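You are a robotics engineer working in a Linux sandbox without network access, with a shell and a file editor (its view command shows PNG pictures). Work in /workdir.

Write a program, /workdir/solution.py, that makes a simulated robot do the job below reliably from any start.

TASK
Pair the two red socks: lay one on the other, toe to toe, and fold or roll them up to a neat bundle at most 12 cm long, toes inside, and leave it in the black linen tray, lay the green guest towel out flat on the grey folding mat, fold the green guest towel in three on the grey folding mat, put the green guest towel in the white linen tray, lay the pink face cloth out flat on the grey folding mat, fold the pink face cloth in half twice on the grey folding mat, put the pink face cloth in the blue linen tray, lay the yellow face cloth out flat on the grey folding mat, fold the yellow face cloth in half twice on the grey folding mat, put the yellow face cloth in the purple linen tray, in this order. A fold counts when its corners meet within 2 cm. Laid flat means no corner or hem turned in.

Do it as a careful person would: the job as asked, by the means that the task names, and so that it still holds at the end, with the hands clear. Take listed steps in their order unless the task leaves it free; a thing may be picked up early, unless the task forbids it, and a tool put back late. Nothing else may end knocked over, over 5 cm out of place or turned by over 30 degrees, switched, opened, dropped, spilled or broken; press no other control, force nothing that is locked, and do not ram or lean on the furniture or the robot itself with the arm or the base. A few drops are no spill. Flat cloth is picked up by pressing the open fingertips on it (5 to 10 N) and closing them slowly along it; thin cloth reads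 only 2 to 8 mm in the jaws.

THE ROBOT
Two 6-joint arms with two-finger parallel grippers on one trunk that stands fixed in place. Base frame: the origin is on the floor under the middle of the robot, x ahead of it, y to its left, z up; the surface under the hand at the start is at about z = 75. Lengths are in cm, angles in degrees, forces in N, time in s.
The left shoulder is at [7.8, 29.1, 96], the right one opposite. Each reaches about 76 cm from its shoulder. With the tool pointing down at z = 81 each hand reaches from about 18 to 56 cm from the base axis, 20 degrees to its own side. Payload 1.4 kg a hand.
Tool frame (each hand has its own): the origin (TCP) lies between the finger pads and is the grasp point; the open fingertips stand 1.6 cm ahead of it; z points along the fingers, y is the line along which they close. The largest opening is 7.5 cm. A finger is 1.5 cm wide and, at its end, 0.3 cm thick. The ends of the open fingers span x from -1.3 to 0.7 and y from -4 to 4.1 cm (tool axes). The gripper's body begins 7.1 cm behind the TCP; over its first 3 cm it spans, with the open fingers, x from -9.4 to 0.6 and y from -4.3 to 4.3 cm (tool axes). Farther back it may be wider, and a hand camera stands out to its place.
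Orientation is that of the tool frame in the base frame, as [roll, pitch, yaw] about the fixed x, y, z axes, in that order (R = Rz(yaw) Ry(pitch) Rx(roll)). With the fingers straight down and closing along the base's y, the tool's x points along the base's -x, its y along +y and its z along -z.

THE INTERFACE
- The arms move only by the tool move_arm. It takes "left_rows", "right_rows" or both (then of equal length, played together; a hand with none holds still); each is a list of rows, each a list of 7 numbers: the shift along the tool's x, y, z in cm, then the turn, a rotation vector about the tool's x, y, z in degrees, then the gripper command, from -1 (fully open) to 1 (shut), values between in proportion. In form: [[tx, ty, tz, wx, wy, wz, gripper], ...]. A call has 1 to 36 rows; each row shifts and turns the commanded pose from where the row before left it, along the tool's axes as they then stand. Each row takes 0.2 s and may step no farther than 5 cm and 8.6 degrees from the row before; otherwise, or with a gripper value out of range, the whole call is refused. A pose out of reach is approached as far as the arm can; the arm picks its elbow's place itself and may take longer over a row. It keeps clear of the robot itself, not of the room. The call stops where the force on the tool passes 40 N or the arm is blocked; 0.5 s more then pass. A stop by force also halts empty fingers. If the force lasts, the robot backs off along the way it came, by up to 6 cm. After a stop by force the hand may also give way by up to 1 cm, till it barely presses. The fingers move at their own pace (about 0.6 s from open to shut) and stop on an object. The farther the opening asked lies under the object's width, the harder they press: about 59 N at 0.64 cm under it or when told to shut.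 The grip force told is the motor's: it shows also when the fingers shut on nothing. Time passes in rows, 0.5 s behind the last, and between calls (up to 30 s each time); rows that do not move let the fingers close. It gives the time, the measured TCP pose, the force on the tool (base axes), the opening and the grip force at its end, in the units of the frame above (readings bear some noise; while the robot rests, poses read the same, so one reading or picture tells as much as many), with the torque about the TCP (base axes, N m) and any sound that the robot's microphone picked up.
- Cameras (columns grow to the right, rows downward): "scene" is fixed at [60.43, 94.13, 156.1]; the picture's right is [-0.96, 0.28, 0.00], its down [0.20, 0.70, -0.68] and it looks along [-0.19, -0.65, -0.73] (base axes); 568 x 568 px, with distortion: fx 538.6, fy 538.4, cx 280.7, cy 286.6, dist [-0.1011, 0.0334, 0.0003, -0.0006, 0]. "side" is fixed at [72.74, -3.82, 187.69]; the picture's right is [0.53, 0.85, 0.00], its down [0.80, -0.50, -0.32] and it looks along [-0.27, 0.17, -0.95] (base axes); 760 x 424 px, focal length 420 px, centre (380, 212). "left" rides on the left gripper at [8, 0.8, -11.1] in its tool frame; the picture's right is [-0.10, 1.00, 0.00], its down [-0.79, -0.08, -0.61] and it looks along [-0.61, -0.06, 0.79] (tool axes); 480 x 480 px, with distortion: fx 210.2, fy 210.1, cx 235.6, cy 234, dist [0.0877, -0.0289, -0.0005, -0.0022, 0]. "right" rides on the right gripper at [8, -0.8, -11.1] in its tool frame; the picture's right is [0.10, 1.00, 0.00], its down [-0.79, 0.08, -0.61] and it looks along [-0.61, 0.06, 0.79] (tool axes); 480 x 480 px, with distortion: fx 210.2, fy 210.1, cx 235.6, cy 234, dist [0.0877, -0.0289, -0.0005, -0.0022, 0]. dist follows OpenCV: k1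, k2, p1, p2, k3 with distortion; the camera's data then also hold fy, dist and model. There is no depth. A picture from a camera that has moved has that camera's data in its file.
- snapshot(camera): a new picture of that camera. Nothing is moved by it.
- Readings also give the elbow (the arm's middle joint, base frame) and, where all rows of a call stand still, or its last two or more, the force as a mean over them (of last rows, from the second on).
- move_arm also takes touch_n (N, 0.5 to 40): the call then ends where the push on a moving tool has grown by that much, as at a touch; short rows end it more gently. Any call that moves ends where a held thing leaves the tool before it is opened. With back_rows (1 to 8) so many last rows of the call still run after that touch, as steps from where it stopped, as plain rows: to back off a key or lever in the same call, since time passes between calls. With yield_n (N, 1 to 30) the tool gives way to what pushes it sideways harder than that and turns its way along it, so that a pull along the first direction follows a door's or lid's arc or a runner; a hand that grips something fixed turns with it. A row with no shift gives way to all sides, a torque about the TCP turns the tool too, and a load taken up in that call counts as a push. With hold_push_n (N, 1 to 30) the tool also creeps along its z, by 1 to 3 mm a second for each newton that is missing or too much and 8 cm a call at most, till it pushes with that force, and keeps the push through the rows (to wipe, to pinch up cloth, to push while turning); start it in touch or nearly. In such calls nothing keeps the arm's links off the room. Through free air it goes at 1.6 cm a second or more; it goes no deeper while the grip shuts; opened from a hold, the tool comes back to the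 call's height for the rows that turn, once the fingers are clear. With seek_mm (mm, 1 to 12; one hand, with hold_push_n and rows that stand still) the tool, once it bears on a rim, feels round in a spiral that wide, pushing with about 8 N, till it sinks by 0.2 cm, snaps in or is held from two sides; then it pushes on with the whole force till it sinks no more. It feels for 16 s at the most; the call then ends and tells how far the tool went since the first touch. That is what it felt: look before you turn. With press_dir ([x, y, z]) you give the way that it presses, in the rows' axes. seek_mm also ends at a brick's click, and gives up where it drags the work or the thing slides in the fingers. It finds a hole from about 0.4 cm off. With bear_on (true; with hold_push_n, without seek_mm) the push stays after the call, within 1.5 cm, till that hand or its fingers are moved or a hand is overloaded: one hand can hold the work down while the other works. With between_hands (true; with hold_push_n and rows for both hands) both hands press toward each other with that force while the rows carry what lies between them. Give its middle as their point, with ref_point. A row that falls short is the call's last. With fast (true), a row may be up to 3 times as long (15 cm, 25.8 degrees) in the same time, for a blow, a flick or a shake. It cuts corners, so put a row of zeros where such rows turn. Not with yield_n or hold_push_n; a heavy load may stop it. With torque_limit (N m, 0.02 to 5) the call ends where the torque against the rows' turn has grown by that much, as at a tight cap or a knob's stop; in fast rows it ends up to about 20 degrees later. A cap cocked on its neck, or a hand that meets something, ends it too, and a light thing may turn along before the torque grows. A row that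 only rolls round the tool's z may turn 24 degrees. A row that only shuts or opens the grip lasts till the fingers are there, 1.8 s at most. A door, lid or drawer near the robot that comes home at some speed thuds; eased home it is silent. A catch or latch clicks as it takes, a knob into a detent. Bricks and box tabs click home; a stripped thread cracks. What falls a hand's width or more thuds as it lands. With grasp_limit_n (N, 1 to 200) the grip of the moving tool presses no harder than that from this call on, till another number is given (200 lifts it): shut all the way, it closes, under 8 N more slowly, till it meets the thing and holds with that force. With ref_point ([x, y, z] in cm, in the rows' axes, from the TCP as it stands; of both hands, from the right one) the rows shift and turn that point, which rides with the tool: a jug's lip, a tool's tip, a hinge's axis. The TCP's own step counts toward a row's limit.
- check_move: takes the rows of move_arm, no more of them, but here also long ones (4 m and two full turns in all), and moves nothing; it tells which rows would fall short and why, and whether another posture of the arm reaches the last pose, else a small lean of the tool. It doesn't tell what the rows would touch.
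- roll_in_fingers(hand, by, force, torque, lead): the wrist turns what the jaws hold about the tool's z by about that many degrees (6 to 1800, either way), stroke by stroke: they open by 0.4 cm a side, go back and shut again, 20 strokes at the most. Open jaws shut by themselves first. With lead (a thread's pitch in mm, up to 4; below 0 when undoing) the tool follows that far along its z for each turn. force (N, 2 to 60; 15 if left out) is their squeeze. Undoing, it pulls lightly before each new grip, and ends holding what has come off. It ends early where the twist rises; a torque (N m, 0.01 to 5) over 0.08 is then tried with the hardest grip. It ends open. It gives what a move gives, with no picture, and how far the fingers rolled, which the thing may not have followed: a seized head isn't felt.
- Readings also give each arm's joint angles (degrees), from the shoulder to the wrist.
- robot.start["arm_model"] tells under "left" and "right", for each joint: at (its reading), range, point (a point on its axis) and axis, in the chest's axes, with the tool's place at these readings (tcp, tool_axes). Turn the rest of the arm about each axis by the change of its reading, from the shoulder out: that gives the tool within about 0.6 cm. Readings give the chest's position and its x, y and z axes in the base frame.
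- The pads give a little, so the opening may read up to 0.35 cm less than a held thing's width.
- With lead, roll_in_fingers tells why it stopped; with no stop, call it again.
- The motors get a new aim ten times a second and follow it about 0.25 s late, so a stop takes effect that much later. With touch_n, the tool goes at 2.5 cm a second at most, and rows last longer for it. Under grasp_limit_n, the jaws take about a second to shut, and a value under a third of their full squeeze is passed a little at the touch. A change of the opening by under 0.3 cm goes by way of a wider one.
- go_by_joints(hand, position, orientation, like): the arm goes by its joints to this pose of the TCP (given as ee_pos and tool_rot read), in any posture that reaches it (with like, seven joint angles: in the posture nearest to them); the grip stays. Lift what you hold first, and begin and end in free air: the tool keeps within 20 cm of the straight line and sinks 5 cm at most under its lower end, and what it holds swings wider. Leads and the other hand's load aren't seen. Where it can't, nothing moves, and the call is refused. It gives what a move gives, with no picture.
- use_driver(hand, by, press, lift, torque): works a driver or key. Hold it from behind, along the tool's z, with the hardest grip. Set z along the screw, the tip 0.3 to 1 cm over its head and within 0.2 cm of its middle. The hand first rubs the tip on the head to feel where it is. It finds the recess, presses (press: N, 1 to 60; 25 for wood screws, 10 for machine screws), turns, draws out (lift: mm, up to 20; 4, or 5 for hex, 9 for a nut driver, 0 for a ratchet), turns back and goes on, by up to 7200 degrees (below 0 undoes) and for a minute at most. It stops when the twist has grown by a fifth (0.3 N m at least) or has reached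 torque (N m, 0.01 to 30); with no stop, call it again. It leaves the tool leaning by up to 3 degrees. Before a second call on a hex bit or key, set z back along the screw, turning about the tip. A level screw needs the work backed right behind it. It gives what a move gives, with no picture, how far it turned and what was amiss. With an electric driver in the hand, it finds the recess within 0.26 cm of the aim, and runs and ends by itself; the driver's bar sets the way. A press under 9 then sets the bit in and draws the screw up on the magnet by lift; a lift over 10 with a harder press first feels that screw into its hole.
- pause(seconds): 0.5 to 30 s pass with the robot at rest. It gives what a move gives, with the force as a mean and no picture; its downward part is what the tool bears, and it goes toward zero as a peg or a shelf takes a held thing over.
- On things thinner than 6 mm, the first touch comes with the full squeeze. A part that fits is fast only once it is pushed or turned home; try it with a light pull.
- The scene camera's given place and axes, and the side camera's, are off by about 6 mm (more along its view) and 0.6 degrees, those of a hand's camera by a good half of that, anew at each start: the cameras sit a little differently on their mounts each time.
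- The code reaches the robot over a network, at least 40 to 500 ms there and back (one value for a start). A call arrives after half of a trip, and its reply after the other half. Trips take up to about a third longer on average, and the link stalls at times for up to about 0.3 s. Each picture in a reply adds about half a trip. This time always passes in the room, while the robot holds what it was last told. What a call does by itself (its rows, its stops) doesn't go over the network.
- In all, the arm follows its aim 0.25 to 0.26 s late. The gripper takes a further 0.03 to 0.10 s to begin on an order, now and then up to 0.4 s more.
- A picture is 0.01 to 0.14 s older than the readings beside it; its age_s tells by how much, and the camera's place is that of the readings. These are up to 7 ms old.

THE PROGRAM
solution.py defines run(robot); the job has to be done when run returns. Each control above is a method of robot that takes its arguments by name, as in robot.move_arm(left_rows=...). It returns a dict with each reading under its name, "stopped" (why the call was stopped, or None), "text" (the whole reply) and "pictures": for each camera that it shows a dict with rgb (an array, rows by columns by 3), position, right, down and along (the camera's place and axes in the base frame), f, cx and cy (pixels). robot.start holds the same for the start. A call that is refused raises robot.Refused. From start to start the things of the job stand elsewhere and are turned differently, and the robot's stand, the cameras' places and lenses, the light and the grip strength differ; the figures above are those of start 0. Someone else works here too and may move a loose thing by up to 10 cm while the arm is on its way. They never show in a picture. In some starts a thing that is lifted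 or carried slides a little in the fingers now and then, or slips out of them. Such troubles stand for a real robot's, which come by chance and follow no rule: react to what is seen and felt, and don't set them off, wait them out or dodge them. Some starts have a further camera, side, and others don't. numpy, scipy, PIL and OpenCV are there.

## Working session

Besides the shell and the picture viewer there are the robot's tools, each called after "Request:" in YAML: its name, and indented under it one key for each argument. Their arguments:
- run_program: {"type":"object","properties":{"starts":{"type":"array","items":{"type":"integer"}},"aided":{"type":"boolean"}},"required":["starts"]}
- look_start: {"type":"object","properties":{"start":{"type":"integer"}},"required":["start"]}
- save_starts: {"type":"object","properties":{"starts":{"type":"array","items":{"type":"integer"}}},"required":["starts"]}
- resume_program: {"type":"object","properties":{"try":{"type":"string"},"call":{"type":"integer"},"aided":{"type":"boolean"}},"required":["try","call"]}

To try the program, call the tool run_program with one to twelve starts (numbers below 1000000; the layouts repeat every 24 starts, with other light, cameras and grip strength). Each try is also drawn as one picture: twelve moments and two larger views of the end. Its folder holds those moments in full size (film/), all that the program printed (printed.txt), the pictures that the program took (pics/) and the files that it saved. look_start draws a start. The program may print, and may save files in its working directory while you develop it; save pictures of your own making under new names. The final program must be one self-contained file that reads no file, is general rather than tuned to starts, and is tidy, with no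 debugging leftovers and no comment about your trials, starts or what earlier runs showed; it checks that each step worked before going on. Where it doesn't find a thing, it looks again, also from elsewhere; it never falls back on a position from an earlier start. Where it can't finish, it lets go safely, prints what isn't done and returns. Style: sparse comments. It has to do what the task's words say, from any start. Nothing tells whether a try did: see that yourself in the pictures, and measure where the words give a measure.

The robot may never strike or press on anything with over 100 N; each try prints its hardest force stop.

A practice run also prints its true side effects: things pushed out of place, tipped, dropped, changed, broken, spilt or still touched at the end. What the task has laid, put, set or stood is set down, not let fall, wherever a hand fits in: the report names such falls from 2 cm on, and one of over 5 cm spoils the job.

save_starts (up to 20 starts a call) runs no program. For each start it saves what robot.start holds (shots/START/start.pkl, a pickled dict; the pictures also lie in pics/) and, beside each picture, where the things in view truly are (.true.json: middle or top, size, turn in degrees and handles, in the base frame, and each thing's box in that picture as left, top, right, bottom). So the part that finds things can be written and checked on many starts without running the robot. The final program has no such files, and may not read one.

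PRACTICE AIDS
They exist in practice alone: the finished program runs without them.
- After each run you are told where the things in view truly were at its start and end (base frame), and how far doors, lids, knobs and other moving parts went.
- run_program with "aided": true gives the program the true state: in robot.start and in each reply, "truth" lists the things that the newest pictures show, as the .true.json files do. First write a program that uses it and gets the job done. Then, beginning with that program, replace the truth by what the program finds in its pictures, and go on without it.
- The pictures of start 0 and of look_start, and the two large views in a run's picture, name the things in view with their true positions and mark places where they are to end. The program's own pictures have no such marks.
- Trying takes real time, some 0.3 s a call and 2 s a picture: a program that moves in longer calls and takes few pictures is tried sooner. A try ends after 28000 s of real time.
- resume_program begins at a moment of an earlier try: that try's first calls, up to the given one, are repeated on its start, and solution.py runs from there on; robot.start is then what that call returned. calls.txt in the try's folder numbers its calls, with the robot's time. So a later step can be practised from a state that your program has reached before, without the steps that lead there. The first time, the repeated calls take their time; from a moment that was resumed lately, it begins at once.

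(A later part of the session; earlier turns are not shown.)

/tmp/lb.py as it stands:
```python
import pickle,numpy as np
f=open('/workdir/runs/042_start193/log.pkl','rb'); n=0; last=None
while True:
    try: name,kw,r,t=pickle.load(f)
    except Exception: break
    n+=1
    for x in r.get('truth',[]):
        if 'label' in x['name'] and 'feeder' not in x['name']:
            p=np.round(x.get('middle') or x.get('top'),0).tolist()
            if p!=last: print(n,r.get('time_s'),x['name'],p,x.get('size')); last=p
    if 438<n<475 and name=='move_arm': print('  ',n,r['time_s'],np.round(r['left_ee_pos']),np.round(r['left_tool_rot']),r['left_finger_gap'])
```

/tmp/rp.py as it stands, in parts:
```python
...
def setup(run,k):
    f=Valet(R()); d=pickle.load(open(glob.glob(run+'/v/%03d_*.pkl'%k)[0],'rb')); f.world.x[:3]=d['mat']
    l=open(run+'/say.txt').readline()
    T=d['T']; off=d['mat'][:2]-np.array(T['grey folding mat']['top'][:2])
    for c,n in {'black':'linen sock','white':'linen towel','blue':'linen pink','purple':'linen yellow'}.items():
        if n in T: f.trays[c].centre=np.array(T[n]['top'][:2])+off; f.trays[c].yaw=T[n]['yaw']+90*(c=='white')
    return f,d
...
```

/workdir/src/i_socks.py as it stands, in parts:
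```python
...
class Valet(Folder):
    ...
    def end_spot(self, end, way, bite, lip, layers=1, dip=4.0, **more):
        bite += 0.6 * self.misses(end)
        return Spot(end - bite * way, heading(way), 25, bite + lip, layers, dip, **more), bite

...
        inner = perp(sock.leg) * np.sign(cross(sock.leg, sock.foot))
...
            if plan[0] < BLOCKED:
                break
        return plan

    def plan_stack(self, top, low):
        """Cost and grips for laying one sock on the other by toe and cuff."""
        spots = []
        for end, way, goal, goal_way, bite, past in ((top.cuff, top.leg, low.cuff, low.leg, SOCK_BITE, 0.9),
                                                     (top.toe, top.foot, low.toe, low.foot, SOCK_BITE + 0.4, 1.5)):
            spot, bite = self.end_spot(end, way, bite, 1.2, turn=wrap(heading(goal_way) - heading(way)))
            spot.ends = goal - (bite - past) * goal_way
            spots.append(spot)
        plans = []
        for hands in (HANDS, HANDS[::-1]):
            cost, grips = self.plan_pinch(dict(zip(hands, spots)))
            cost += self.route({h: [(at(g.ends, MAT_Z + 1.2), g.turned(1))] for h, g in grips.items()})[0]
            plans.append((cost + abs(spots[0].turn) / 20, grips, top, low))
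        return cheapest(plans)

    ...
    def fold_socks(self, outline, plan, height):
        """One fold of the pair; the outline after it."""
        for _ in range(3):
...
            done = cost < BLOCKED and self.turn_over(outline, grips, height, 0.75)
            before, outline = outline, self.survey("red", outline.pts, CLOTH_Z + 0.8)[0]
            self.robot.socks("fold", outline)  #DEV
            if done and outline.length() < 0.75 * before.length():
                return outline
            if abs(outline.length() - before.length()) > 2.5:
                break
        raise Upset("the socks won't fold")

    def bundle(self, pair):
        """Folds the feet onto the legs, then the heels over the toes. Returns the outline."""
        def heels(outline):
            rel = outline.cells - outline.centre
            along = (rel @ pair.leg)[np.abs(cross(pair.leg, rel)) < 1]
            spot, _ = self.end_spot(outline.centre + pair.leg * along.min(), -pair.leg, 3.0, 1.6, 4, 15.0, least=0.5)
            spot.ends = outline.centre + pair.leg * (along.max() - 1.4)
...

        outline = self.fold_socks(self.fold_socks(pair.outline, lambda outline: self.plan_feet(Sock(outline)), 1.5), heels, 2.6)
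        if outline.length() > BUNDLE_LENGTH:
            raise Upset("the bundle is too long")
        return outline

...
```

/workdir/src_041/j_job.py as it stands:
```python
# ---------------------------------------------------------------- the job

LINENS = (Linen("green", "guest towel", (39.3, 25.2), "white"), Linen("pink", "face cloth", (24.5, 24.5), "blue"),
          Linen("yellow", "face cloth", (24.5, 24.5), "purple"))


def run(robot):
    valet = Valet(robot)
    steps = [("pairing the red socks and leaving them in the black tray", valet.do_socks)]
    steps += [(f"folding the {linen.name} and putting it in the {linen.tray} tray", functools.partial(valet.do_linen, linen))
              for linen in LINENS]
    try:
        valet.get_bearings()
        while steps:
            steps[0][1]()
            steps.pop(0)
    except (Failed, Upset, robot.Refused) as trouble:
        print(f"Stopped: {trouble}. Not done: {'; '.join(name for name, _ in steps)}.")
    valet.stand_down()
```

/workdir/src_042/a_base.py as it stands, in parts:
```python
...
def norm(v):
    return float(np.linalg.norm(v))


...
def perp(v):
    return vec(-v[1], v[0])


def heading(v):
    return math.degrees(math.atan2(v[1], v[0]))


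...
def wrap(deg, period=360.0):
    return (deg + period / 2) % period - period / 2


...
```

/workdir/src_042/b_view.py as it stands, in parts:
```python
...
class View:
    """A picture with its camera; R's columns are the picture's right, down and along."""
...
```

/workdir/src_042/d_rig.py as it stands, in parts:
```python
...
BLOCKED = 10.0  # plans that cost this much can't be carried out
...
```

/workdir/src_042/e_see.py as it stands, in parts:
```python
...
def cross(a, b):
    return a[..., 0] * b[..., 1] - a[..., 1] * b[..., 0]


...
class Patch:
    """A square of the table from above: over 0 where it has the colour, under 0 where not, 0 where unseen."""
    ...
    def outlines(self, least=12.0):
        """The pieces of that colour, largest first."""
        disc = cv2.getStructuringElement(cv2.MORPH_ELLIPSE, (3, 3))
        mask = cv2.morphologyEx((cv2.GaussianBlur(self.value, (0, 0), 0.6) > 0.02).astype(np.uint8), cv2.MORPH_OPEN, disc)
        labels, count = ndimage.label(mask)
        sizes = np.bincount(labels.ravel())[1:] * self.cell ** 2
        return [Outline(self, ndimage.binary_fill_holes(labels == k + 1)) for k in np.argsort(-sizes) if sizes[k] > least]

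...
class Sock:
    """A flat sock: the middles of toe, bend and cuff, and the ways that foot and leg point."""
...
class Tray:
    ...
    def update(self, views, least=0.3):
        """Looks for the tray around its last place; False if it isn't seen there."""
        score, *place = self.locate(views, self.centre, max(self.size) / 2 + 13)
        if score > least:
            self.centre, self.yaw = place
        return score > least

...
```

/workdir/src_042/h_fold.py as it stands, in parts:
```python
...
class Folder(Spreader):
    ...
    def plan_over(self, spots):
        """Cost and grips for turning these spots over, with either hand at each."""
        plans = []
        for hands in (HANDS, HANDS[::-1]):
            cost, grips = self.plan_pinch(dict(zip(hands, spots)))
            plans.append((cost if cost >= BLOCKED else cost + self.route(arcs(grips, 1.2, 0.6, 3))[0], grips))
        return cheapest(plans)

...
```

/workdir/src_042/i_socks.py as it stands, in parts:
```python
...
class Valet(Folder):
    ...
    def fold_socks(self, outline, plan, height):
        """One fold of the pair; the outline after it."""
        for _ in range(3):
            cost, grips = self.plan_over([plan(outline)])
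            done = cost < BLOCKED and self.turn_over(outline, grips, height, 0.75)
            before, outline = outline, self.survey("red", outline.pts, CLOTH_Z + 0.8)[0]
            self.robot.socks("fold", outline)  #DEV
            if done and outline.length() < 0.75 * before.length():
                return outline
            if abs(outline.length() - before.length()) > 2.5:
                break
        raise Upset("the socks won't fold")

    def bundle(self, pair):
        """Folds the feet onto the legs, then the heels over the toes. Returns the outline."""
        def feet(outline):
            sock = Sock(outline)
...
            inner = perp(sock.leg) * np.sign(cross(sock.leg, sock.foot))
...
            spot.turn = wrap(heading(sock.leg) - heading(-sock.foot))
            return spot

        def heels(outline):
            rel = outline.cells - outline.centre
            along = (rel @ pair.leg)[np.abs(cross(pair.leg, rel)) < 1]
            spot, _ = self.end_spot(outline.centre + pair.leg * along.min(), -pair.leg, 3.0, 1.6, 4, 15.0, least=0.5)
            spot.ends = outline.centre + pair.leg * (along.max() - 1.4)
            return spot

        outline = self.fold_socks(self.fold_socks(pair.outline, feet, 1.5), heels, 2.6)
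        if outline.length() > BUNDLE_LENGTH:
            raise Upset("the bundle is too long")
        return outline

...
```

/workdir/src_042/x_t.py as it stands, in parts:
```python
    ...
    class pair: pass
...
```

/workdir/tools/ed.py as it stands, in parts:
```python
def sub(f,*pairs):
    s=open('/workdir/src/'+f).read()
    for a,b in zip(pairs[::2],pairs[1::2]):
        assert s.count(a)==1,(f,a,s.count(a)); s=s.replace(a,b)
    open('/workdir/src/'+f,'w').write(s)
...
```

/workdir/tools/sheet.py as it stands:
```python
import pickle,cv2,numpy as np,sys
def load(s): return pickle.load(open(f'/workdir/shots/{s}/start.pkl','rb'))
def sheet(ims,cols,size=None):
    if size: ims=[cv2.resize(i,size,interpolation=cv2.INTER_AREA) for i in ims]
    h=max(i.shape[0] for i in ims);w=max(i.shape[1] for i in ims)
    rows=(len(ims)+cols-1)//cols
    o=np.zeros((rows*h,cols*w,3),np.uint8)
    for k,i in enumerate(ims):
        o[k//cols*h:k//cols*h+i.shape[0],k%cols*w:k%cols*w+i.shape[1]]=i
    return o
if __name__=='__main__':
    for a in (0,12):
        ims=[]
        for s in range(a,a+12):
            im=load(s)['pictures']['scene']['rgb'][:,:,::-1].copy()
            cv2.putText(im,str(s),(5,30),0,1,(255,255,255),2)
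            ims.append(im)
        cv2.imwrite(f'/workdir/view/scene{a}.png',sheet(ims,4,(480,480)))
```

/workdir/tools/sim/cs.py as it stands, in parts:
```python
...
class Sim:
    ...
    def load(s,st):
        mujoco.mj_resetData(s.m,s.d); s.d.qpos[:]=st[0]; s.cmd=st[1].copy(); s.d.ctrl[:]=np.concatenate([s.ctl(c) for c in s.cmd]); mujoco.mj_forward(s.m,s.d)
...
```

```bash
cd /workdir; export OMP_NUM_THREADS=1; cat > /tmp/e3.py <<'E'
exec(open('/workdir/tools/ed.py').read())
sub('i_socks.py',
'''        def feet(outline):
            sock = Sock(outline)
            spot, bite = self.end_spot(sock.toe, sock.foot, 3.6, 1.2, 2, 10.0, least=0.4)
            inner = perp(sock.leg) * np.sign(cross(sock.leg, sock.foot))
            spot.ends = sock.bend + sock.leg * (norm(sock.toe - sock.bend) - bite - 2.8) + 0.65 * inner
            spot.turn = wrap(heading(sock.leg) - heading(-sock.foot))
            return spot

        def heels(outline):''','''        def heels(outline):''',
'''(along.max() - 1.4)
            return spot
''','''(along.max() - 1.4)
            return self.plan_over([spot])
''',
"self.fold_socks(pair.outline, feet, 1.5)","self.fold_socks(pair.outline, lambda outline: self.plan_feet(Sock(outline)), 1.5)",
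"cost, grips = self.plan_over([plan(outline)])","cost, grips = plan(outline)",
'''    def plan_stack(self''','''    def plan_feet(self, sock):
        """Cost and grips for folding the foot onto the leg; toes that lie close to the robot are taken more from the side."""
        inner = perp(sock.leg) * np.sign(cross(sock.leg, sock.foot))
        for give, deeper in ((25, 0.0), (48, 0.0), (48, 1.2)):
            spot, bite = self.end_spot(sock.toe, sock.foot, 3.6 + deeper, 1.2, 2, 10.0, least=0.4)
            spot.ends = sock.bend + sock.leg * (norm(sock.toe - sock.bend) - bite - 2.8) + 0.65 * inner
            spot.turn, spot.give = wrap(heading(sock.leg) - heading(-sock.foot)), give
            plan = self.plan_over([spot])
            if plan[0] < BLOCKED:
                break
        return plan

    def plan_stack(self''')
E
python3 /tmp/e3.py; cat > /tmp/rs.py <<'E'
import sys; sys.argv=sys.argv[:1]; exec(open('/tmp/rp.py').read().split("if __name__")[0])
def outl(d):
    vs=[]
    for x in d['views']:
        v=View.__new__(View); v.__dict__.update(x); a=np.log(cv2.GaussianBlur(v.rgb.astype(np.float32),(0,0),0.7)+4)
        v.ch=np.dstack([a[...,0]-a[...,1],a[...,2]-a[...,1],a[...,1]])-x['cast']; v.ch=v.ch.astype(np.float32); v.free=np.unpackbits(x['free'])[:v.rgb.shape[0]*v.rgb.shape[1]].reshape(v.rgb.shape[:2]).astype(np.float32); vs.append(v)
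    return Patch(vs,'red',d['pts'][0].mean(0),40).outlines(40)
for run in ['/workdir/runs/040_start161']+sorted(glob.glob('/workdir/runs/042_start*')):
    ks=[int(p.split('/')[-1][:3]) for p in sorted(glob.glob(run+'/v/*_red.pkl'))[:2]]; s=run[-3:]
    for k in ks:
        f,d=setup(run,k)
        for o in outl(d):
            so=Sock(o); c,g=f.plan_feet(so); (h,g),=g.items()
            s+=' | toe %s %.1f %s give %d off %d'%(so.toe,c,h[0],g.spot.give,g.out-g.spot.out)
    print(s)
E
python3 /tmp/rs.py
```

```text
161 | toe [ 19.  -39.8] 0.9 r give 25 off 16 | toe [ 37.9 -39.5] 0.0 r give 25 off 0 | toe [ 18.3 -38.9] 1.5 r give 25 off 25
192 | toe [38.2 -3.4] 0.0 l give 25 off 0 | toe [19.5 -8.5] 0.9 r give 25 off 16 | toe [19.4 -8.7] 0.8 r give 25 off 16
193 | toe [ 19.2 -14.8] 0.9 r give 25 off 16 | toe [35.  -7.8] 0.0 l give 25 off 0 | toe [ 19.  -14.9] 0.9 r give 25 off 16
194 | toe [ 18.8 -24.8] 1.0 r give 25 off 25 | toe [ 36.9 -31.5] 0.0 r give 25 off 0 | toe [ 18.5 -24.9] 1.3 r give 25 off 25
196 | toe [ 18.2 -19.1] 1.4 r give 25 off 25 | toe [ 38.4 -23. ] 0.1 r give 25 off 0 | toe [ 17.9 -19.2] 0.8 r give 48 off 36
197 | toe [19.2  7.2] 0.9 l give 25 off 16 | toe [36.9  5.6] 0.0 l give 25 off 0 | toe [19.   7.1] 1.0 l give 25 off 25
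201 | toe [ 39.  -20.3] 0.2 r give 25 off 0 | toe [ 20.1 -17. ] 0.8 r give 25 off 16 | toe [ 20.1 -17.5] 0.6 r give 25 off 8
204 | toe [38.1 -1.5] 0.0 l give 25 off 0 | toe [22.6  0.5] 0.2 l give 25 off 0 | toe [22.7  0.1] 0.2 l give 25 off 0
206 | toe [19.6 -9.5] 0.8 r give 25 off 16 | toe [ 36.1 -14.2] 0.3 r give 25 off 0 | toe [19.6 -9.6] 0.8 r give 25 off 8
209 | toe [ 19.3 -40. ] 0.8 r give 25 off 16 | toe [ 38.2 -39.9] 0.0 r give 25 off 0 | toe [ 19.1 -39.8] 0.9 r give 25 off 16
211 | toe [21.3 -1.4] 0.4 l give 25 off 8 | toe [36.8  1.7] 0.0 l give 25 off 0 | toe [21.9 -2. ] 0.3 l give 25 off 0
213 | toe [ 21.3 -30.8] 0.4 r give 25 off 8 | toe [ 37.9 -33.9] 0.0 r give 25 off 0 | toe [ 21.4 -31.3] 0.4 r give 25 off 0
214 | toe [18.3 -7.2] 1.2 l give 25 off 25 | toe [34.4 -1.8] 0.0 l give 25 off 0 | toe [17.6 -6.8] 0.9 r give 48 off 36
```

```bash
cd /workdir; export OMP_NUM_THREADS=1; sed -i "s/p=np.round(x.get('middle') or x.get('top'),0).tolist()/p=np.round(x.get('middle') or x.get('top') or x.get('centre') or [0],0).tolist(); (last is None) and print(x)/; s/438<n<475/0/" /tmp/lb.py; python3 /tmp/lb.py | head -30 | cut -c1-330; sed -n '321,339p' runs/042_start193/say.txt | cut -c1-170; python3 tools/vs.py 4 380 '042_start193/v/1[2-4][0-9]_yellow*' | tail -1; ls runs/042_start193/v | grep yellow | tr '\n' ' '
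```

```text
{'name': 'address label', 'centre': [37.5, 68.0, 82.5], 'size': [7.6, 11.4, 0.0], 'yaw': -90.0, 'tilt': 0, 'foot_top_z': [82.4, 82.6]}
12 29.6 address label [38.0, 68.0, 82.0] [7.6, 11.4, 0.0]
301 727.0 address label [38.0, 70.0, 85.0] [7.6, 11.4, 0.0]
302 729.3 address label [33.0, 61.0, 104.0] [7.6, 11.4, 0.0]
304 732.7 address label [22.0, 61.0, 99.0] [7.6, 11.4, 0.0]
305 736.6 address label [38.0, 9.0, 108.0] [7.6, 11.4, 0.0]
308 741.3 address label [34.0, 63.0, 104.0] [7.6, 11.4, 0.0]
310 744.2 address label [27.0, 63.0, 83.0] [7.6, 11.4, 0.0]
312 746.4 address label [27.0, 65.0, 80.0] [7.6, 11.4, 0.0]
313 750.0 address label [29.0, 60.0, 81.0] [7.6, 11.4, 0.0]
314 758.3 address label [46.0, -11.0, 81.0] [7.6, 11.4, 0.0]
315 760.8 address label [45.0, -10.0, 84.0] [7.6, 11.4, 0.0]
316 763.3 address label [36.0, 6.0, 108.0] [7.6, 11.4, 0.0]
318 768.7 address label [47.0, 11.0, 83.0] [7.6, 11.4, 0.0]
321 772.2 address label [48.0, 10.0, 80.0] [7.6, 11.4, 0.0]
322 776.3 address label [48.0, 6.0, 80.0] [7.6, 11.4, 0.0]
323 779.5 address label [60.0, 16.0, 105.0] [7.6, 11.4, 0.0]
324 781.6 address label [60.0, 17.0, 105.0] [7.6, 11.4, 0.0]
325 785.5 address label [37.0, 16.0, 80.0] [7.6, 11.4, 0.0]
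326 788.0 address label [35.0, 18.0, 85.0] [7.6, 11.4, 0.0]
327 794.4 address label [36.0, 5.0, 109.0] [7.6, 11.4, 0.0]
329 798.6 address label [24.0, 60.0, 100.0] [7.6, 11.4, 0.0]
331 803.1 address label [60.0, 14.0, 84.0] [7.6, 11.4, 0.0]
334 805.4 address label [60.0, 12.0, 80.0] [7.6, 11.4, 0.0]
335 810.0 address label [59.0, 7.0, 80.0] [7.6, 11.4, 0.0]
336 813.5 address label [59.0, 9.0, 75.0] [7.6, 11.4, 0.0]
[#440 1056/4573] handle 89.46 40.0 0.3
[#442 1061/4580] close left [0.0,0.0] 0.0 yaw/lean -0.54 40.0
[#443 1062/4583] down [30.1,-2.7,77.9] [0.0,0.2,0.7]
[#444 1066/4590] TRACK slid spread 2.1 [[-6.3,-7.3,-0.0],[-6.2,-7.7,-0.9],[-5.1,-8.8,-0.8],[-5.6,-8.5,0.2]]
[#445 1070/4611] shut [30.1,-5.8,77.1] [0.1,1.4,1.8] 1.58 8.7
[#445 1070/4611] TRACK shut spread 2.1 [[-6.5,-6.9,0.2],[-6.5,-7.3,-0.8],[-5.4,-8.5,-0.7],[-5.7,-8.1,0.3]]
[#448 1076/4643] recheck True [0.1,0.1] [-1.2,0.8]
[#448 1076/4643] TRACK hang spread 4.8 [[-5.2,-1.6,-7.2],[-4.4,1.4,-10.7],[-3.0,-0.6,-11.3],[-3.8,-2.0,-8.9]]
[#449 1080/4661] in [0.5,-0.4,0.4] [-0.1,-1.3,2.9] 1.55
[#449 1080/4661] TRACK laid spread 3.3 [[-5.4,-8.3,0.2],[-5.1,-10.3,-1.1],[-3.6,-11.0,0.4],[-4.0,-9.8,0.1]]
[#452 1084/4677] NOTE stowed 0.2 [13.7,12.7,13.0,12.7] misfit 1.5 off 0.92 err 3.72 0.28 79.4 [[36.7,47.9,77.3],[37.1,45.8,76.2],[38.6,44.7,76.7],[38.2,46.3,77.4]]
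[#452 1084/4677] UPSET the yellow face cloth lies askew
[#458 1096/4699]    cand [(0.2,0.9),(0.08,0.7),(0.82,10.0),(0.82,16.5),(0.82,11.6)]
[#458 1096/4699] hold left [41.9,52.8] 134.21 0.0
[#460 1100/4707] close left [-0.3,0.0] 0.0 yaw/lean 44.21 0.0
[#461 1102/4713] down [40.1,54.4,76.6] [-1.1,0.0,3.9]
[#462 1106/4747] shut [40.2,54.3,76.5] [-0.1,-0.3,5.5] 1.99 6.5
[#466 1119/4805] NOTE flat None [16.3,20.2,14.0,17.5] misfit 8.54 off 10.5 err None 0.34 79.9 [[26.9,-15.6,77.2],[31.6,3.6,75.6],[24.4,-9.0,75.6],[25.6,-13.4,75.9]]
[#466 1119/4805]    cand [(0.31,1.4),(0.55,2.3),(0.51,6.1),(0.83,0.4),(0.8,0.6)]
11
106_yellow.pkl 108_yellow.pkl 111_yellow.pkl 115_yellow.pkl 118_yellow.pkl 122_yellow.pkl 123_yellow.pkl 125_yellow.pkl 128_yellow.pkl 131_yellow.pkl 135_yellow.pkl 138_yellow.pkl 142_yellow.pkl 143_yellow.pkl 145_yellow.pkl 148_yellow.pkl 
```

```bash
cd /workdir; export OMP_NUM_THREADS=1; cat > /tmp/lb2.py <<'E'
import sys; sys.argv=sys.argv[:1]; exec(open('/tmp/rp.py').read().split("if __name__")[0])
for run in sorted(glob.glob('/workdir/runs/042_start*')):
    f=open(run+'/log.pkl','rb'); n=0; lab=None; L=[]
    while True:
        try: name,kw,r,t=pickle.load(f)
        except Exception: break
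        n+=1
        for x in r.get('truth',[]):
            if x['name']=='address label' and lab is None: lab=np.array(x['centre'])
        if name=='move_arm': L.append((n,r))
    if lab is None: continue
    out=[]
    for n,r in L:
        p=np.array(r['left_ee_pos']); Rm=Rotation.from_euler('xyz',r['left_tool_rot'],degrees=True).as_matrix()
        pts=np.r_[np.array([(x,y,z) for x in np.linspace(-9.4,0.6,6) for y in (-4.8,4.8) for z in (-7.1,-10)]),[(x,y,z) for x in(6.5,9.5) for y in(-1.2,2.8) for z in (-9,-12)],[(0,y,z) for y in (-1,1) for z in (1.6,)],[(-3,y*3.5,-4) for y in(-1,1)]]@Rm.T+p
        d=np.linalg.norm(np.maximum(np.abs(pts-lab)-[3.8,5.7,0],0),axis=1)
        if d.min()<4.0 or (run[-3:]=='193' and 297<n<303): out.append('#%d d%.1f tcp%s rot%s pt%s'%(n,d.min(),np.round(p-lab*[0,1,0]),np.round(r['left_tool_rot']),np.round(pts[d.argmin()]-lab)))
    print(run[-3:],'\n    '.join(out))
E
python3 /tmp/lb2.py; grep "#29[5-9]\|#30[0-2] " runs/042_start193/say.txt | cut -c1-150; cat runs/042_start193/calls.txt | sed -n 296,302p | cut -c1-200
```

```text
192 #499 d0.9 tcp[ 26. -12.  79.] rot[-154.    2.  174.] pt[-4. -5.  1.]
193 #300 d1.4 tcp[23. -9. 79.] rot[-158.    1.  176.] pt[-5. -2.  1.]
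    #301 d6.0 tcp[23. -6. 84.] rot[-158.    1.  176.] pt[-4.  0.  6.]
    #302 d22.5 tcp[ 21. -12. 102.] rot[176.   7. 176.] pt[-16. -11.  18.]
    #389 d1.6 tcp[23. -8. 78.] rot[-158.    1.  178.] pt[-5. -1.  1.]
    #449 d3.0 tcp[ 44. -12.  79.] rot[-166.    3.  176.] pt[ 6. -6.  2.]
    #461 d3.4 tcp[ 42. -13.  78.] rot[ 179.    4. -139.] pt[ 4. -9.  0.]
    #462 d3.5 tcp[ 42. -14.  78.] rot[-180.    4. -139.] pt[ 4. -9. -0.]
    #527 d3.5 tcp[ 44. -12.  79.] rot[-173.    2.  174.] pt[ 6. -6.  3.]
    #539 d2.4 tcp[ 41. -12.  78.] rot[ 179.    4. -130.] pt[ 2. -8.  0.]
    #540 d2.6 tcp[ 41. -13.  78.] rot[-180.    4. -130.] pt[ 2. -8. -0.]
194 #214 d0.2 tcp[ 26. -12.  79.] rot[-154.   -4.  175.] pt[-3. -6. -0.]
    #336 d1.9 tcp[ 27. -13.  78.] rot[-161.    2.  174.] pt[-3. -7.  1.]
    #434 d1.9 tcp[ 26. -12.  79.] rot[-162.    2.  174.] pt[-3. -6.  2.]
    #494 d2.6 tcp[ 45. -12.  79.] rot[-154.    3.  178.] pt[-2. -6.  3.]
196 #596 d0.4 tcp[ 26. -12.  78.] rot[-156.   -1. -173.] pt[-3. -4.  0.]
197 #507 d2.8 tcp[ 26. -12.  79.] rot[-168.    0.  178.] pt[-4. -7.  3.]
201 #202 d1.1 tcp[ 26. -14.  79.] rot[-152.   -2.  177.] pt[-3. -7.  0.]
    #354 d2.4 tcp[ 44. -14.  79.] rot[-152.   -3. -180.] pt[ 6. -6.  1.]
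    #532 d3.5 tcp[ 44. -14.  79.] rot[-160.   -4.  175.] pt[ 7. -7.  2.]
204 #463 d1.3 tcp[ 26. -13.  79.] rot[-160.   -0. -180.] pt[-2. -6.  1.]
    #526 d2.0 tcp[ 40. -17.  79.] rot[-154.   -2.  -90.] pt[-4. -8.  0.]
206 #294 d1.8 tcp[24. -8. 80.] rot[-152.    2. -175.] pt[-5.  0.  1.]
    #558 d2.1 tcp[ 43. -12.  79.] rot[-162.    2. -175.] pt[ 4. -5.  2.]
209 
211 #489 d2.8 tcp[ 24. -13.  80.] rot[-168.   -3.  178.] pt[-3. -7.  3.]
213 
214 
[#295 710/3542] TRACK slid spread 2.2 [[-4.9,-8.6,-1.2],[-5.4,-8.2,-1.8],[-5.3,-7.7,0.3],[-5.1,-9.3,-0.1]]
[#296 715/3557] shut [29.6,-4.0,77.5] [0.1,0.3,0.0] 1.75 8.7
[#296 715/3557] TRACK shut spread 2.0 [[-5.1,-8.3,-1.3],[-5.5,-8.0,-1.9],[-5.4,-7.3,-0.0],[-5.2,-9.0,-0.3]]
[#299 721/3582] recheck True [0.6,-0.4] [-1.1,-0.0]
[#299 721/3582] TRACK hang spread 4.8 [[-3.8,-0.6,-10.6],[-4.6,1.1,-11.2],[-4.3,-1.6,-7.2],[-3.7,-1.8,-9.6]]
[#300 724/3597] in [0.3,-0.3,0.6] [-0.6,-1.6,1.9] 1.75
[#300 724/3597] TRACK laid spread 3.0 [[-3.8,-10.0,-1.6],[-4.5,-8.0,-1.8],[-4.1,-7.5,0.1],[-3.4,-9.4,-0.2]]
296 714.8 s move_arm
297 720.7 s move_arm
298 720.9 s snapshot
299 721.2 s snapshot
300 724.5 s move_arm
301 727.0 s move_arm
302 729.3 s move_arm
```

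```bash
cd /workdir; ls; wc -l src/*.py; cat mk.sh; cat build.sh; cat tools/ed.py
```

```text
build.sh
mk.sh
mkx.sh
pics
runs
shots
solution.py
src
src_007
src_009
src_012
src_019
src_029
src_031
src_040
src_041
src_042
start0
states
tools
view
   159 src/a_base.py
   123 src/b_view.py
   109 src/c_world.py
   251 src/d_rig.py
   150 src/dev.py
   227 src/e_see.py
   309 src/f_hands.py
   201 src/g_cloth.py
   256 src/h_fold.py
   167 src/i_socks.py
    25 src/j_job.py
    19 src/x_base.py
     8 src/x_dev.py
    70 src/x_e1.py
   100 src/x_e2.py
    31 src/x_map.py
    30 src/x_map2.py
    83 src/x_prim.py
    19 src/x_res.py
     1 src/x_states.py
     7 src/x_t.py
  2345 total
#!/bin/bash
/workdir/build.sh a_base b_view c_world d_rig e_see f_hands g_cloth h_fold i_socks j_job dev ${1:-x_dev}
#!/bin/bash
cd /workdir/src; out=/workdir/solution.py; : > $out
for f in "$@"; do cat $f.py >> $out; printf '\n\n' >> $out; done
python3 -c "import ast;ast.parse(open('$out').read())"
def sub(f,*pairs):
    s=open('/workdir/src/'+f).read()
    for a,b in zip(pairs[::2],pairs[1::2]):
        assert s.count(a)==1,(f,a,s.count(a)); s=s.replace(a,b)
    open('/workdir/src/'+f,'w').write(s)
def cut(f,a,b,new):
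    s=open('/workdir/src/'+f).read(); i=s.index(a); j=s.index(b,i) if b else len(s); open('/workdir/src/'+f,'w').write(s[:i]+new+s[j:])
```

```bash
cd /workdir; cat src/h_fold.py; cat src/j_job.py
```

```text
# ---------------------------------------------------------------- folding and putting away

BITE = 2.6  # from the cloth's edge to the inner finger
LAYER = 0.55
SKEWS = (10, 30, 45, 60, 75)  # how far from square to the edge the fingers may close on a corner
TOWEL_FLAP = 12.3  # by how much the first fold should shorten the towel
HAUL_Z, HAUL_SLACK = 12.0, 4.9  # a towel hauled at this height trails by that much
HANGING_DIP, LANDING_DIP = 15.0, 25.0


def arcs(grips, height, arc, count=9):
    """For each grip the way over to where it ends, `height` above the mat."""
    paths = {}
    for h, g in grips.items():
        start = g.tip + at(g.spot.haul, 0)
        way = at(g.ends, MAT_Z + height) - start
        paths[h] = [(start + way * (1 - math.cos(t)) / 2 + UP * arc * norm(way) / 2 * math.sin(t), g.turned(t / math.pi))
                    for t in np.linspace(0, math.pi, count + 1)[1:]]
        if norm(g.spot.haul):
            lifts = [(g.tip + UP * 7 + at(unit(way) * 2.5, 0), 0), (start + UP * HAUL_Z + at(unit(way) * HAUL_SLACK, 0), 0),
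                     (start + UP * 7.5 + at(unit(way) * 3.2, 0), 0.15)]
            paths[h][:count // 3 - 1] = [(p, g.turned(t)) for p, t in lifts]
    return paths


class Folder(Spreader):
    """Folds linen and lays it into its tray."""

    def plan_over(self, spots):
        """Cost and grips for turning these spots over, with either hand at each."""
        plans = []
        for hands in (HANDS, HANDS[::-1]):
            cost, grips = self.plan_pinch(dict(zip(hands, spots)))
            plans.append((cost if cost >= BLOCKED else cost + self.route(arcs(grips, 1.2, 0.6, 3))[0], grips))
        return cheapest(plans)

    def plan_fold(self, quad, k, goals, layers=1, haul=0.0):
        """Cost, grips and outward heading for laying the corners of side k on their goals, after a haul toward that side.
        The corner nearer the robot may be taken farther in."""
        (a, b, c, d), out, across = np.roll(quad, -k, 0), outward(quad)[k], unit(goals[1] - goals[0])
        options = [(sum(skews) / 40 + (max(skews) > 70) + inset, skews, inset * vec(a[0] < b[0], a[0] >= b[0]))
                   for skews in itertools.product(SKEWS, repeat=2) for inset in (0, 1.5, 3)]
        best = (9 * BLOCKED, None)
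        for penalty, skews, insets in sorted(options, key=lambda o: o[0]):
            if penalty >= best[0]:
                break
            spots = []
            for s, corner, goal, mark, skew, inset in zip((1, -1), (a, b), goals, (d, c), skews, insets):
                bite = BITE + 0.4 * self.misses(corner)
                lag = 1.4 * (haul > 0 and skew > 20)
                spots.append(Spot(corner + (bite + inset) * s * unit(b - a) - bite * out, heading(out) - s * skew, 6,
                                  (vec(bite, bite + inset) / toward(skew)).min() + 1.0, layers, 4.0 if layers == 1 else 18.0,
                                  ends=goal + (bite + inset) * s * across - bite * perp(across) + (haul - lag) * out,
                                  turn=2 * s * skew, over=True, mark=mark, haul=haul * out, stroke=1.4 * perp(across) - s * across))
            cost, grips = self.plan_over(spots)
            best = cheapest([best, (cost + penalty, grips)])
        return (*best, out)

    def plan_narrow_fold(self, quad, way, crease):
        """The same for one hand and the short, double side that faces `way`; it is taken near its open corner."""
        k = side_facing(quad, way)
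        (a, b, c, d), out = np.roll(quad, -k, 0), outward(quad)[k]
        corner, along, goal = min(((a, unit(b - a), d), (b, unit(a - b), c)), key=lambda end: end[0] @ crease)
        bite, inset = BITE + 0.1 + 0.4 * self.misses(corner), (BITE + 0.1) * along
        spot = Spot(corner + inset - bite * out, heading(out), 6, bite + 1.0, 2, 18.0, ends=goal + inset + (bite - 0.5) * out,
                    over=True, mark=goal, stroke=-1.4 * out - along, least=0.25)
        return (*self.plan_over([spot]), out)

    def drift(self, outline, grips):
        """How far the cloth under each hand's goal has been dragged, seen with the flap in the air."""
        cameras = list(grips) + ["scene"] * any(norm(g.spot.haul) > 0 for g in grips.values())
        views, shifts = [self.look(name, **({"own": False} if name in HANDS else {})) for name in cameras], {}
        for h, g in grips.items():
            close = Patch(views if len(views) > len(grips) else views[cameras.index(h):][:1], outline.patch.colour,
                          g.spot.mark + g.spot.haul, 6, outline.patch.z)
            close.origin = close.origin - g.spot.haul
            shift, off = outline.patch.shift_to(close, g.spot.mark, 3.5 + 1.5 * (norm(g.spot.haul) > 0))
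            self.robot.say("drift", h, shift, off, close.seen.mean())  #DEV
            if off < 0.08 and close.at(rectangle(g.spot.mark, 0, (3, 3)), close.seen.astype(np.float32)).min() > 0.5:
                shifts[h] = shift
        self.robot.keep("drift", views); self.robot.drifted(outline, grips, shifts)  #DEV
        return {h: at(shifts.get(h, next(iter(shifts.values()), (0, 0))), 0) for h in grips}

    def turn_over(self, outline, grips, height, arc):
        if not self.pinch(outline, grips):
            return False
        paths = arcs(grips, height, arc)
        if all(g.spot.mark is not None for g in grips.values()):
            self.carry({h: path[:-3] for h, path in paths.items()}, 2.5)
            paths = {h: [(p + shift, R) for p, R in paths[h][-3:]] for h, shift in self.drift(outline, grips).items()}
        self.carry(paths, 2.5)
        self.robot.say("over", *[x for h in grips for x in (self.tip(h) - paths[h][-1][0], self.force(h), self.gap(h))]); self.robot.ended(outline, grips)  #DEV
        layers = next(iter(grips.values())).spot.layers
        self.let_go(grips, 2.6, {h: COMB * g.spot.stroke for h, g in grips.items()}, LAYER * (layers - 1) + 0.1)
        self.stacked = [g.spot.mark + g.spot.haul for g in grips.values() if g.spot.mark is not None]
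        return True

    def inspect(self, linen, around, stage):
        """The piece's outline, if it has the shape of that stage."""
        shape = linen.shapes[stage]
        outline = self.survey(linen.colour, around, CLOTH_Z + 0.25 * (shape.layers - 1))[0]
        self.robot.noted(stage, linen, outline, shape.excess(outline), shape)  #DEV
        if shape.excess(outline) > np.interp(self.now["time_s"] - linen.due, (-300, 0, 250), (0, 0.5, 1.5)):
            raise Upset(f"the {linen.name} lies askew")
        return outline

    def fold(self, linen, outline, plan, stage):
        """Makes the fold that `plan` finds for the piece's corners. Returns the outline and the way the crease faces."""
        for _ in range(4):
            cost, grips, crease = plan(outline.quad())
            self.robot.planned(stage, linen, outline, cost, grips, crease)  #DEV
            if cost >= BLOCKED:
                break
            if self.turn_over(outline, grips, 0.75 + LAYER * stage, 0.55 + 0.05 * (len(grips) == 1)):
                middle = np.mean([g.ends for g in grips.values()], 0)
                hauled = outline.pts + next(iter(grips.values())).spot.haul
                return self.inspect(linen, hauled[(hauled - middle) @ crease < 11], stage), crease
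            self.robot.again = True  #DEV
            outline = self.inspect(linen, outline.pts, stage - 1)
        raise Upset(f"can't get hold of the {linen.name}")

    def fold_in_four(self, linen, outline):
        """Returns the outline and its handles: the way a side faces, the cost of lifting by it, and whether it is closed."""
        side = toward(self.world.x[2] - 90)

        def first(quad):
            # set off toward the side that stays put, the top layer comes out even when it has gone round the second fold
            k = side_facing(quad, toward(self.world.x[2]))
            return self.plan_fold(quad, k, np.roll(quad, -k, 0)[:1:-1] + 1.4 * side + 0.8 * outward(quad)[k])

        def second(quad):
            plan = self.plan_narrow_fold(quad, -side, crease)
            return plan if plan[0] < BLOCKED else self.plan_narrow_fold(quad, side, crease)

        outline, crease = self.fold(linen, outline, first, 1)
        outline, spine = self.fold(linen, outline, second, 2)
        return outline, ((spine, 0.0, True), (-spine, 5.0, False), (crease, 6.0, False))

    def fold_in_three(self, linen, outline):
        """Returns the same."""
        third, ahead = linen.size[0] / 3, toward(self.world.x[2])
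        inward = toward(self.world.x[2] - math.copysign(90, self.world.x[1]))

        def haul(quad, flap):
            """How far to draw the towel in for both hands to reach its outer end, with the crease still on the mat."""
            ends = (quad - self.on_mat(0, 0)) @ inward
            return min(max(np.abs(quad[:, 1]).max() - 15.5, 4.0), MAT_SIZE[1] / 2 - 2 - (ends.max() - flap))

        def first(quad):
            k = side_facing(quad, inward)
            goals = np.roll(quad, -k, 0)[:1:-1] + outward(quad)[k] * (third + 2.2)
            return self.plan_fold(quad, k, goals, 1, haul(quad, third - 0.4))

        def second(quad):
            for layers, way in ((1, -crease), (2, crease)):
                k = side_facing(quad, way)
                a, b, c, d = np.roll(quad, -k, 0)
                # the longer the first flap, the farther out the second crease, so that it doesn't catch the flap's end
                short = np.clip(3 * (linen.size[0] - vec(norm(a - d), norm(b - c)) - TOWEL_FLAP), 0, 1.1) * (layers == 1)
                goals = np.array([d, c]) + outward(quad)[k] * (0.4 + short[:, None])
                plan = self.plan_fold(quad, k, goals, layers, haul(quad, third) * (layers - 1))
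                if plan[0] < BLOCKED:
                    break
            return plan

        outline, crease = self.fold(linen, outline, first, 1)
        outline, spine = self.fold(linen, outline, second, 2)
        return outline, ((-ahead, 0.0, False), (ahead, 2.0, False), (-spine, 12.0, False))

    def plan_stow(self, quad, handles, layers, tray):
        """Cost, grips, the heading along which to lay the piece into the tray, and how much of it hangs."""
        plans, k = [], sides(quad).argmax()
        lie = heading(quad[(k + 1) % 4] - quad[k] + quad[(k + 2) % 4] - quad[(k + 3) % 4])
        for (facing, penalty, closed), side in itertools.product(handles, range(0, 4, 1 + (tray.size[0] > tray.size[1]))):
            k = side_facing(quad, facing)
            edge, out = np.roll(quad, -k, 0)[:2].mean(0), outward(quad)[k]
            shortest, bite = wrap(tray.yaw + 90 * side - lie), 4.3 + 0.4 * self.misses(edge)
            for h, turn in itertools.product(HANDS, (shortest, shortest - math.copysign(360, shortest))):
                point, way = edge - bite * out, heading(out) + turn
                ends = tray.centre + rot(UP * turn)[:2, :2] @ (point - quad.mean(0)) + 1.4 * toward(way)
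                if abs(turn) > 230 or norm(ends - arm_base(h)) > 70 or any(plan[0] <= penalty for plan in plans):
                    continue
                if closed:
                    spot = Spot(point, heading(out), 8, 4.6, layers, 40.0, ends, turn, lean=(0, 20), push=3.5, slide=bite - 1.3)
                else:
                    spot = Spot(point, heading(out), 8, bite + 1.0, layers, 16.0, ends, turn, lean=(0, 15), least=0.25)
                cost, grips = self.plan_pinch({h: spot})
                R, hang = grips[h].spun(1, HANGING_DIP), ((point - quad) @ out).max()
                stops = (at(ends - toward(way) * hang, MAT_Z + hang + 2), at(ends, MAT_Z + 1.5))
                cost += sum(self.route({h: [(p, R)]}, True)[0] for p in stops)
                plans.append((cost + penalty + abs(turn) / 180, grips, way, hang))
        return cheapest(plans + [(9 * BLOCKED, None, 0.0, 0.0)])

    def moved_tray(self, hand, tray):
        """How far the tray has been turned, if it was moved, judged from the hand that hovers over it and the fixed camera."""
        centre, yaw = tray.centre, tray.yaw
        views = [self.look(hand), self.look("scene")]
        seen = tray.update(views)
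        self.robot.keep("recheck", views); self.robot.say("recheck", seen, tray.centre - centre, self.robot.tray_error(tray))  #DEV
        if not seen or norm(tray.centre - centre) < 2.5:
            tray.centre, tray.yaw = centre, yaw
        return wrap(tray.yaw - yaw, 90)

    def lay_in(self, grips, tray, way, hang, layers):
        """Peels the piece off the mat, carries it hanging and lays it into the tray, trailing."""
        (h, grip), = grips.items()
        back, top = at(toward(grip.out + 180), 0), MAT_Z + hang + 5.5
        run, ends, high = hang + 4.0, grip.ends - tray.centre, min(top + 4, max(top, 100))
        up = [grip.tip + (0.7 * back + UP) * hang * t for t in (0.3, 0.6, 0.9)]
        over = spaced([up[-1], at(up[-1], high), at(grip.ends - toward(way) * run, high)])
        shares = np.r_[[0] * len(up), np.linspace(0, 1, len(over))]
        hanging = HANGING_DIP if hang > 6 else grip.spot.dip
        dips = np.r_[np.linspace(grip.spot.dip, hanging, len(up) + 1)[1:], [hanging] * len(over)]
        self.carry({h: [(p, grip.spun(t, dip)) for p, t, dip in zip(up + over, shares, dips)]}, 3.5, True)
        turn = self.moved_tray(h, tray)
        self.robot.track("hang", h)  #DEV
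        end = at(tray.centre, MAT_Z + 0.6 + 0.25 * layers) + rot(UP * turn) @ at(ends, 0)
        start = at(end[:2] - toward(way + turn) * run, top)
        dips = np.interp(np.arange(6), (3, 5), (hanging, min(grip.spot.dip, LANDING_DIP)))
        self.carry({h: [(p, rot(UP * turn) @ grip.spun(1, dip)) for p, dip in zip(np.linspace(start, end, 6), dips)]}, 2.0, True)
        self.robot.say("in", self.tip(h) - end, self.force(h), self.gap(h)); self.robot.track("laid", h)  #DEV
        self.let_go(grips, 2.8)

    def stow(self, linen, outline, handles):
        tray, layers = self.find_tray(linen.tray), linen.shapes[2].layers
        for _ in range(4):
            cost, grips, way, hang = self.plan_stow(outline.quad(), handles, layers, tray)
            self.robot.planned("stow", linen, outline, cost, grips, toward(way))  #DEV
            if cost >= 2 * BLOCKED:
                raise Upset(f"can't bring the {linen.name} to the {linen.tray} linen tray")
            self.robot.say("handle", *[x for g in grips.values() for x in (g.out, g.spot.dip, g.spot.turn)])  #DEV
            if self.pinch(outline, grips):
                self.stacked = []
                self.robot.track("shut", *grips)  #DEV
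                self.lay_in(grips, tray, way, hang, layers)
                outline = self.inspect(linen, tray.corners(), 3)
                self.robot.track("stowed", *grips); self.robot.say("placed", (outline.centre - tray.centre) @ toward(way), (outline.centre - tray.centre) @ toward(way + 90), tray.beyond(outline.pts).max())  #DEV
                if tray.beyond(outline.pts).max() < 1.5:
                    return outline
                break
            self.robot.again = True  #DEV
            outline = self.inspect(linen, outline.pts, 2)
        raise Upset(f"the {linen.name} isn't in its tray")

    def do_linen(self, linen):
        """Lays out, folds and puts away a piece, from the beginning again if it comes out badly."""
        fold = self.fold_in_three if linen.size[0] > linen.size[1] else self.fold_in_four
        for attempt in itertools.count():
            try:
                outline = self.stow(linen, *fold(linen, self.lay_out(linen, attempt > 0)))
                break
            except Upset as upset:
                self.robot.say("UPSET", upset)  #DEV
                self.stand_down()
        if linen.shapes[3].excess(outline) > 0:
            print(f"The {linen.name} is in its tray, but its corners don't meet as they should.")
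# ---------------------------------------------------------------- the job

TOWEL = (Shape((39.3, 25.2), 1, 1.2, 1.8), Shape((26.3, 25.5), 2, 1.2, 1.5),
         Shape((26.1, 13.2), 3, 1.25, 1.3), Shape((26.1, 13.4), 3, 1.6, 2.6))
FACE_CLOTH = (Shape((24.5, 24.5), 1, 1.2, 1.8), Shape((25.5, 12.2), 2, 1.55, 1.35),
              Shape((12.8, 12.8), 4, 1.15, 1.45), Shape((12.8, 12.8), 4, 1.3, 1.6))
LINENS = (Linen("green", "guest towel", TOWEL, "white", 750), Linen("pink", "face cloth", FACE_CLOTH, "blue", 1200),
          Linen("yellow", "face cloth", FACE_CLOTH, "purple", 1650))


def run(robot):
    valet = Valet(robot)
    steps = [("pairing the red socks and leaving them in the black tray", valet.do_socks)]
    steps += [(f"folding the {linen.name} and putting it in the {linen.tray} tray", functools.partial(valet.do_linen, linen))
              for linen in LINENS]
    try:
        valet.get_bearings()
        while steps:
            steps[0][1]()
            robot.say('DONE', steps[0][0])  #DEV
            steps.pop(0)
    except (Failed, Upset, robot.Refused) as trouble:
        print(f"Stopped: {trouble}. Not done: {'; '.join(name for name, _ in steps)}.")
        robot.say('FAILED', trouble)  #DEV
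    valet.stand_down()
```

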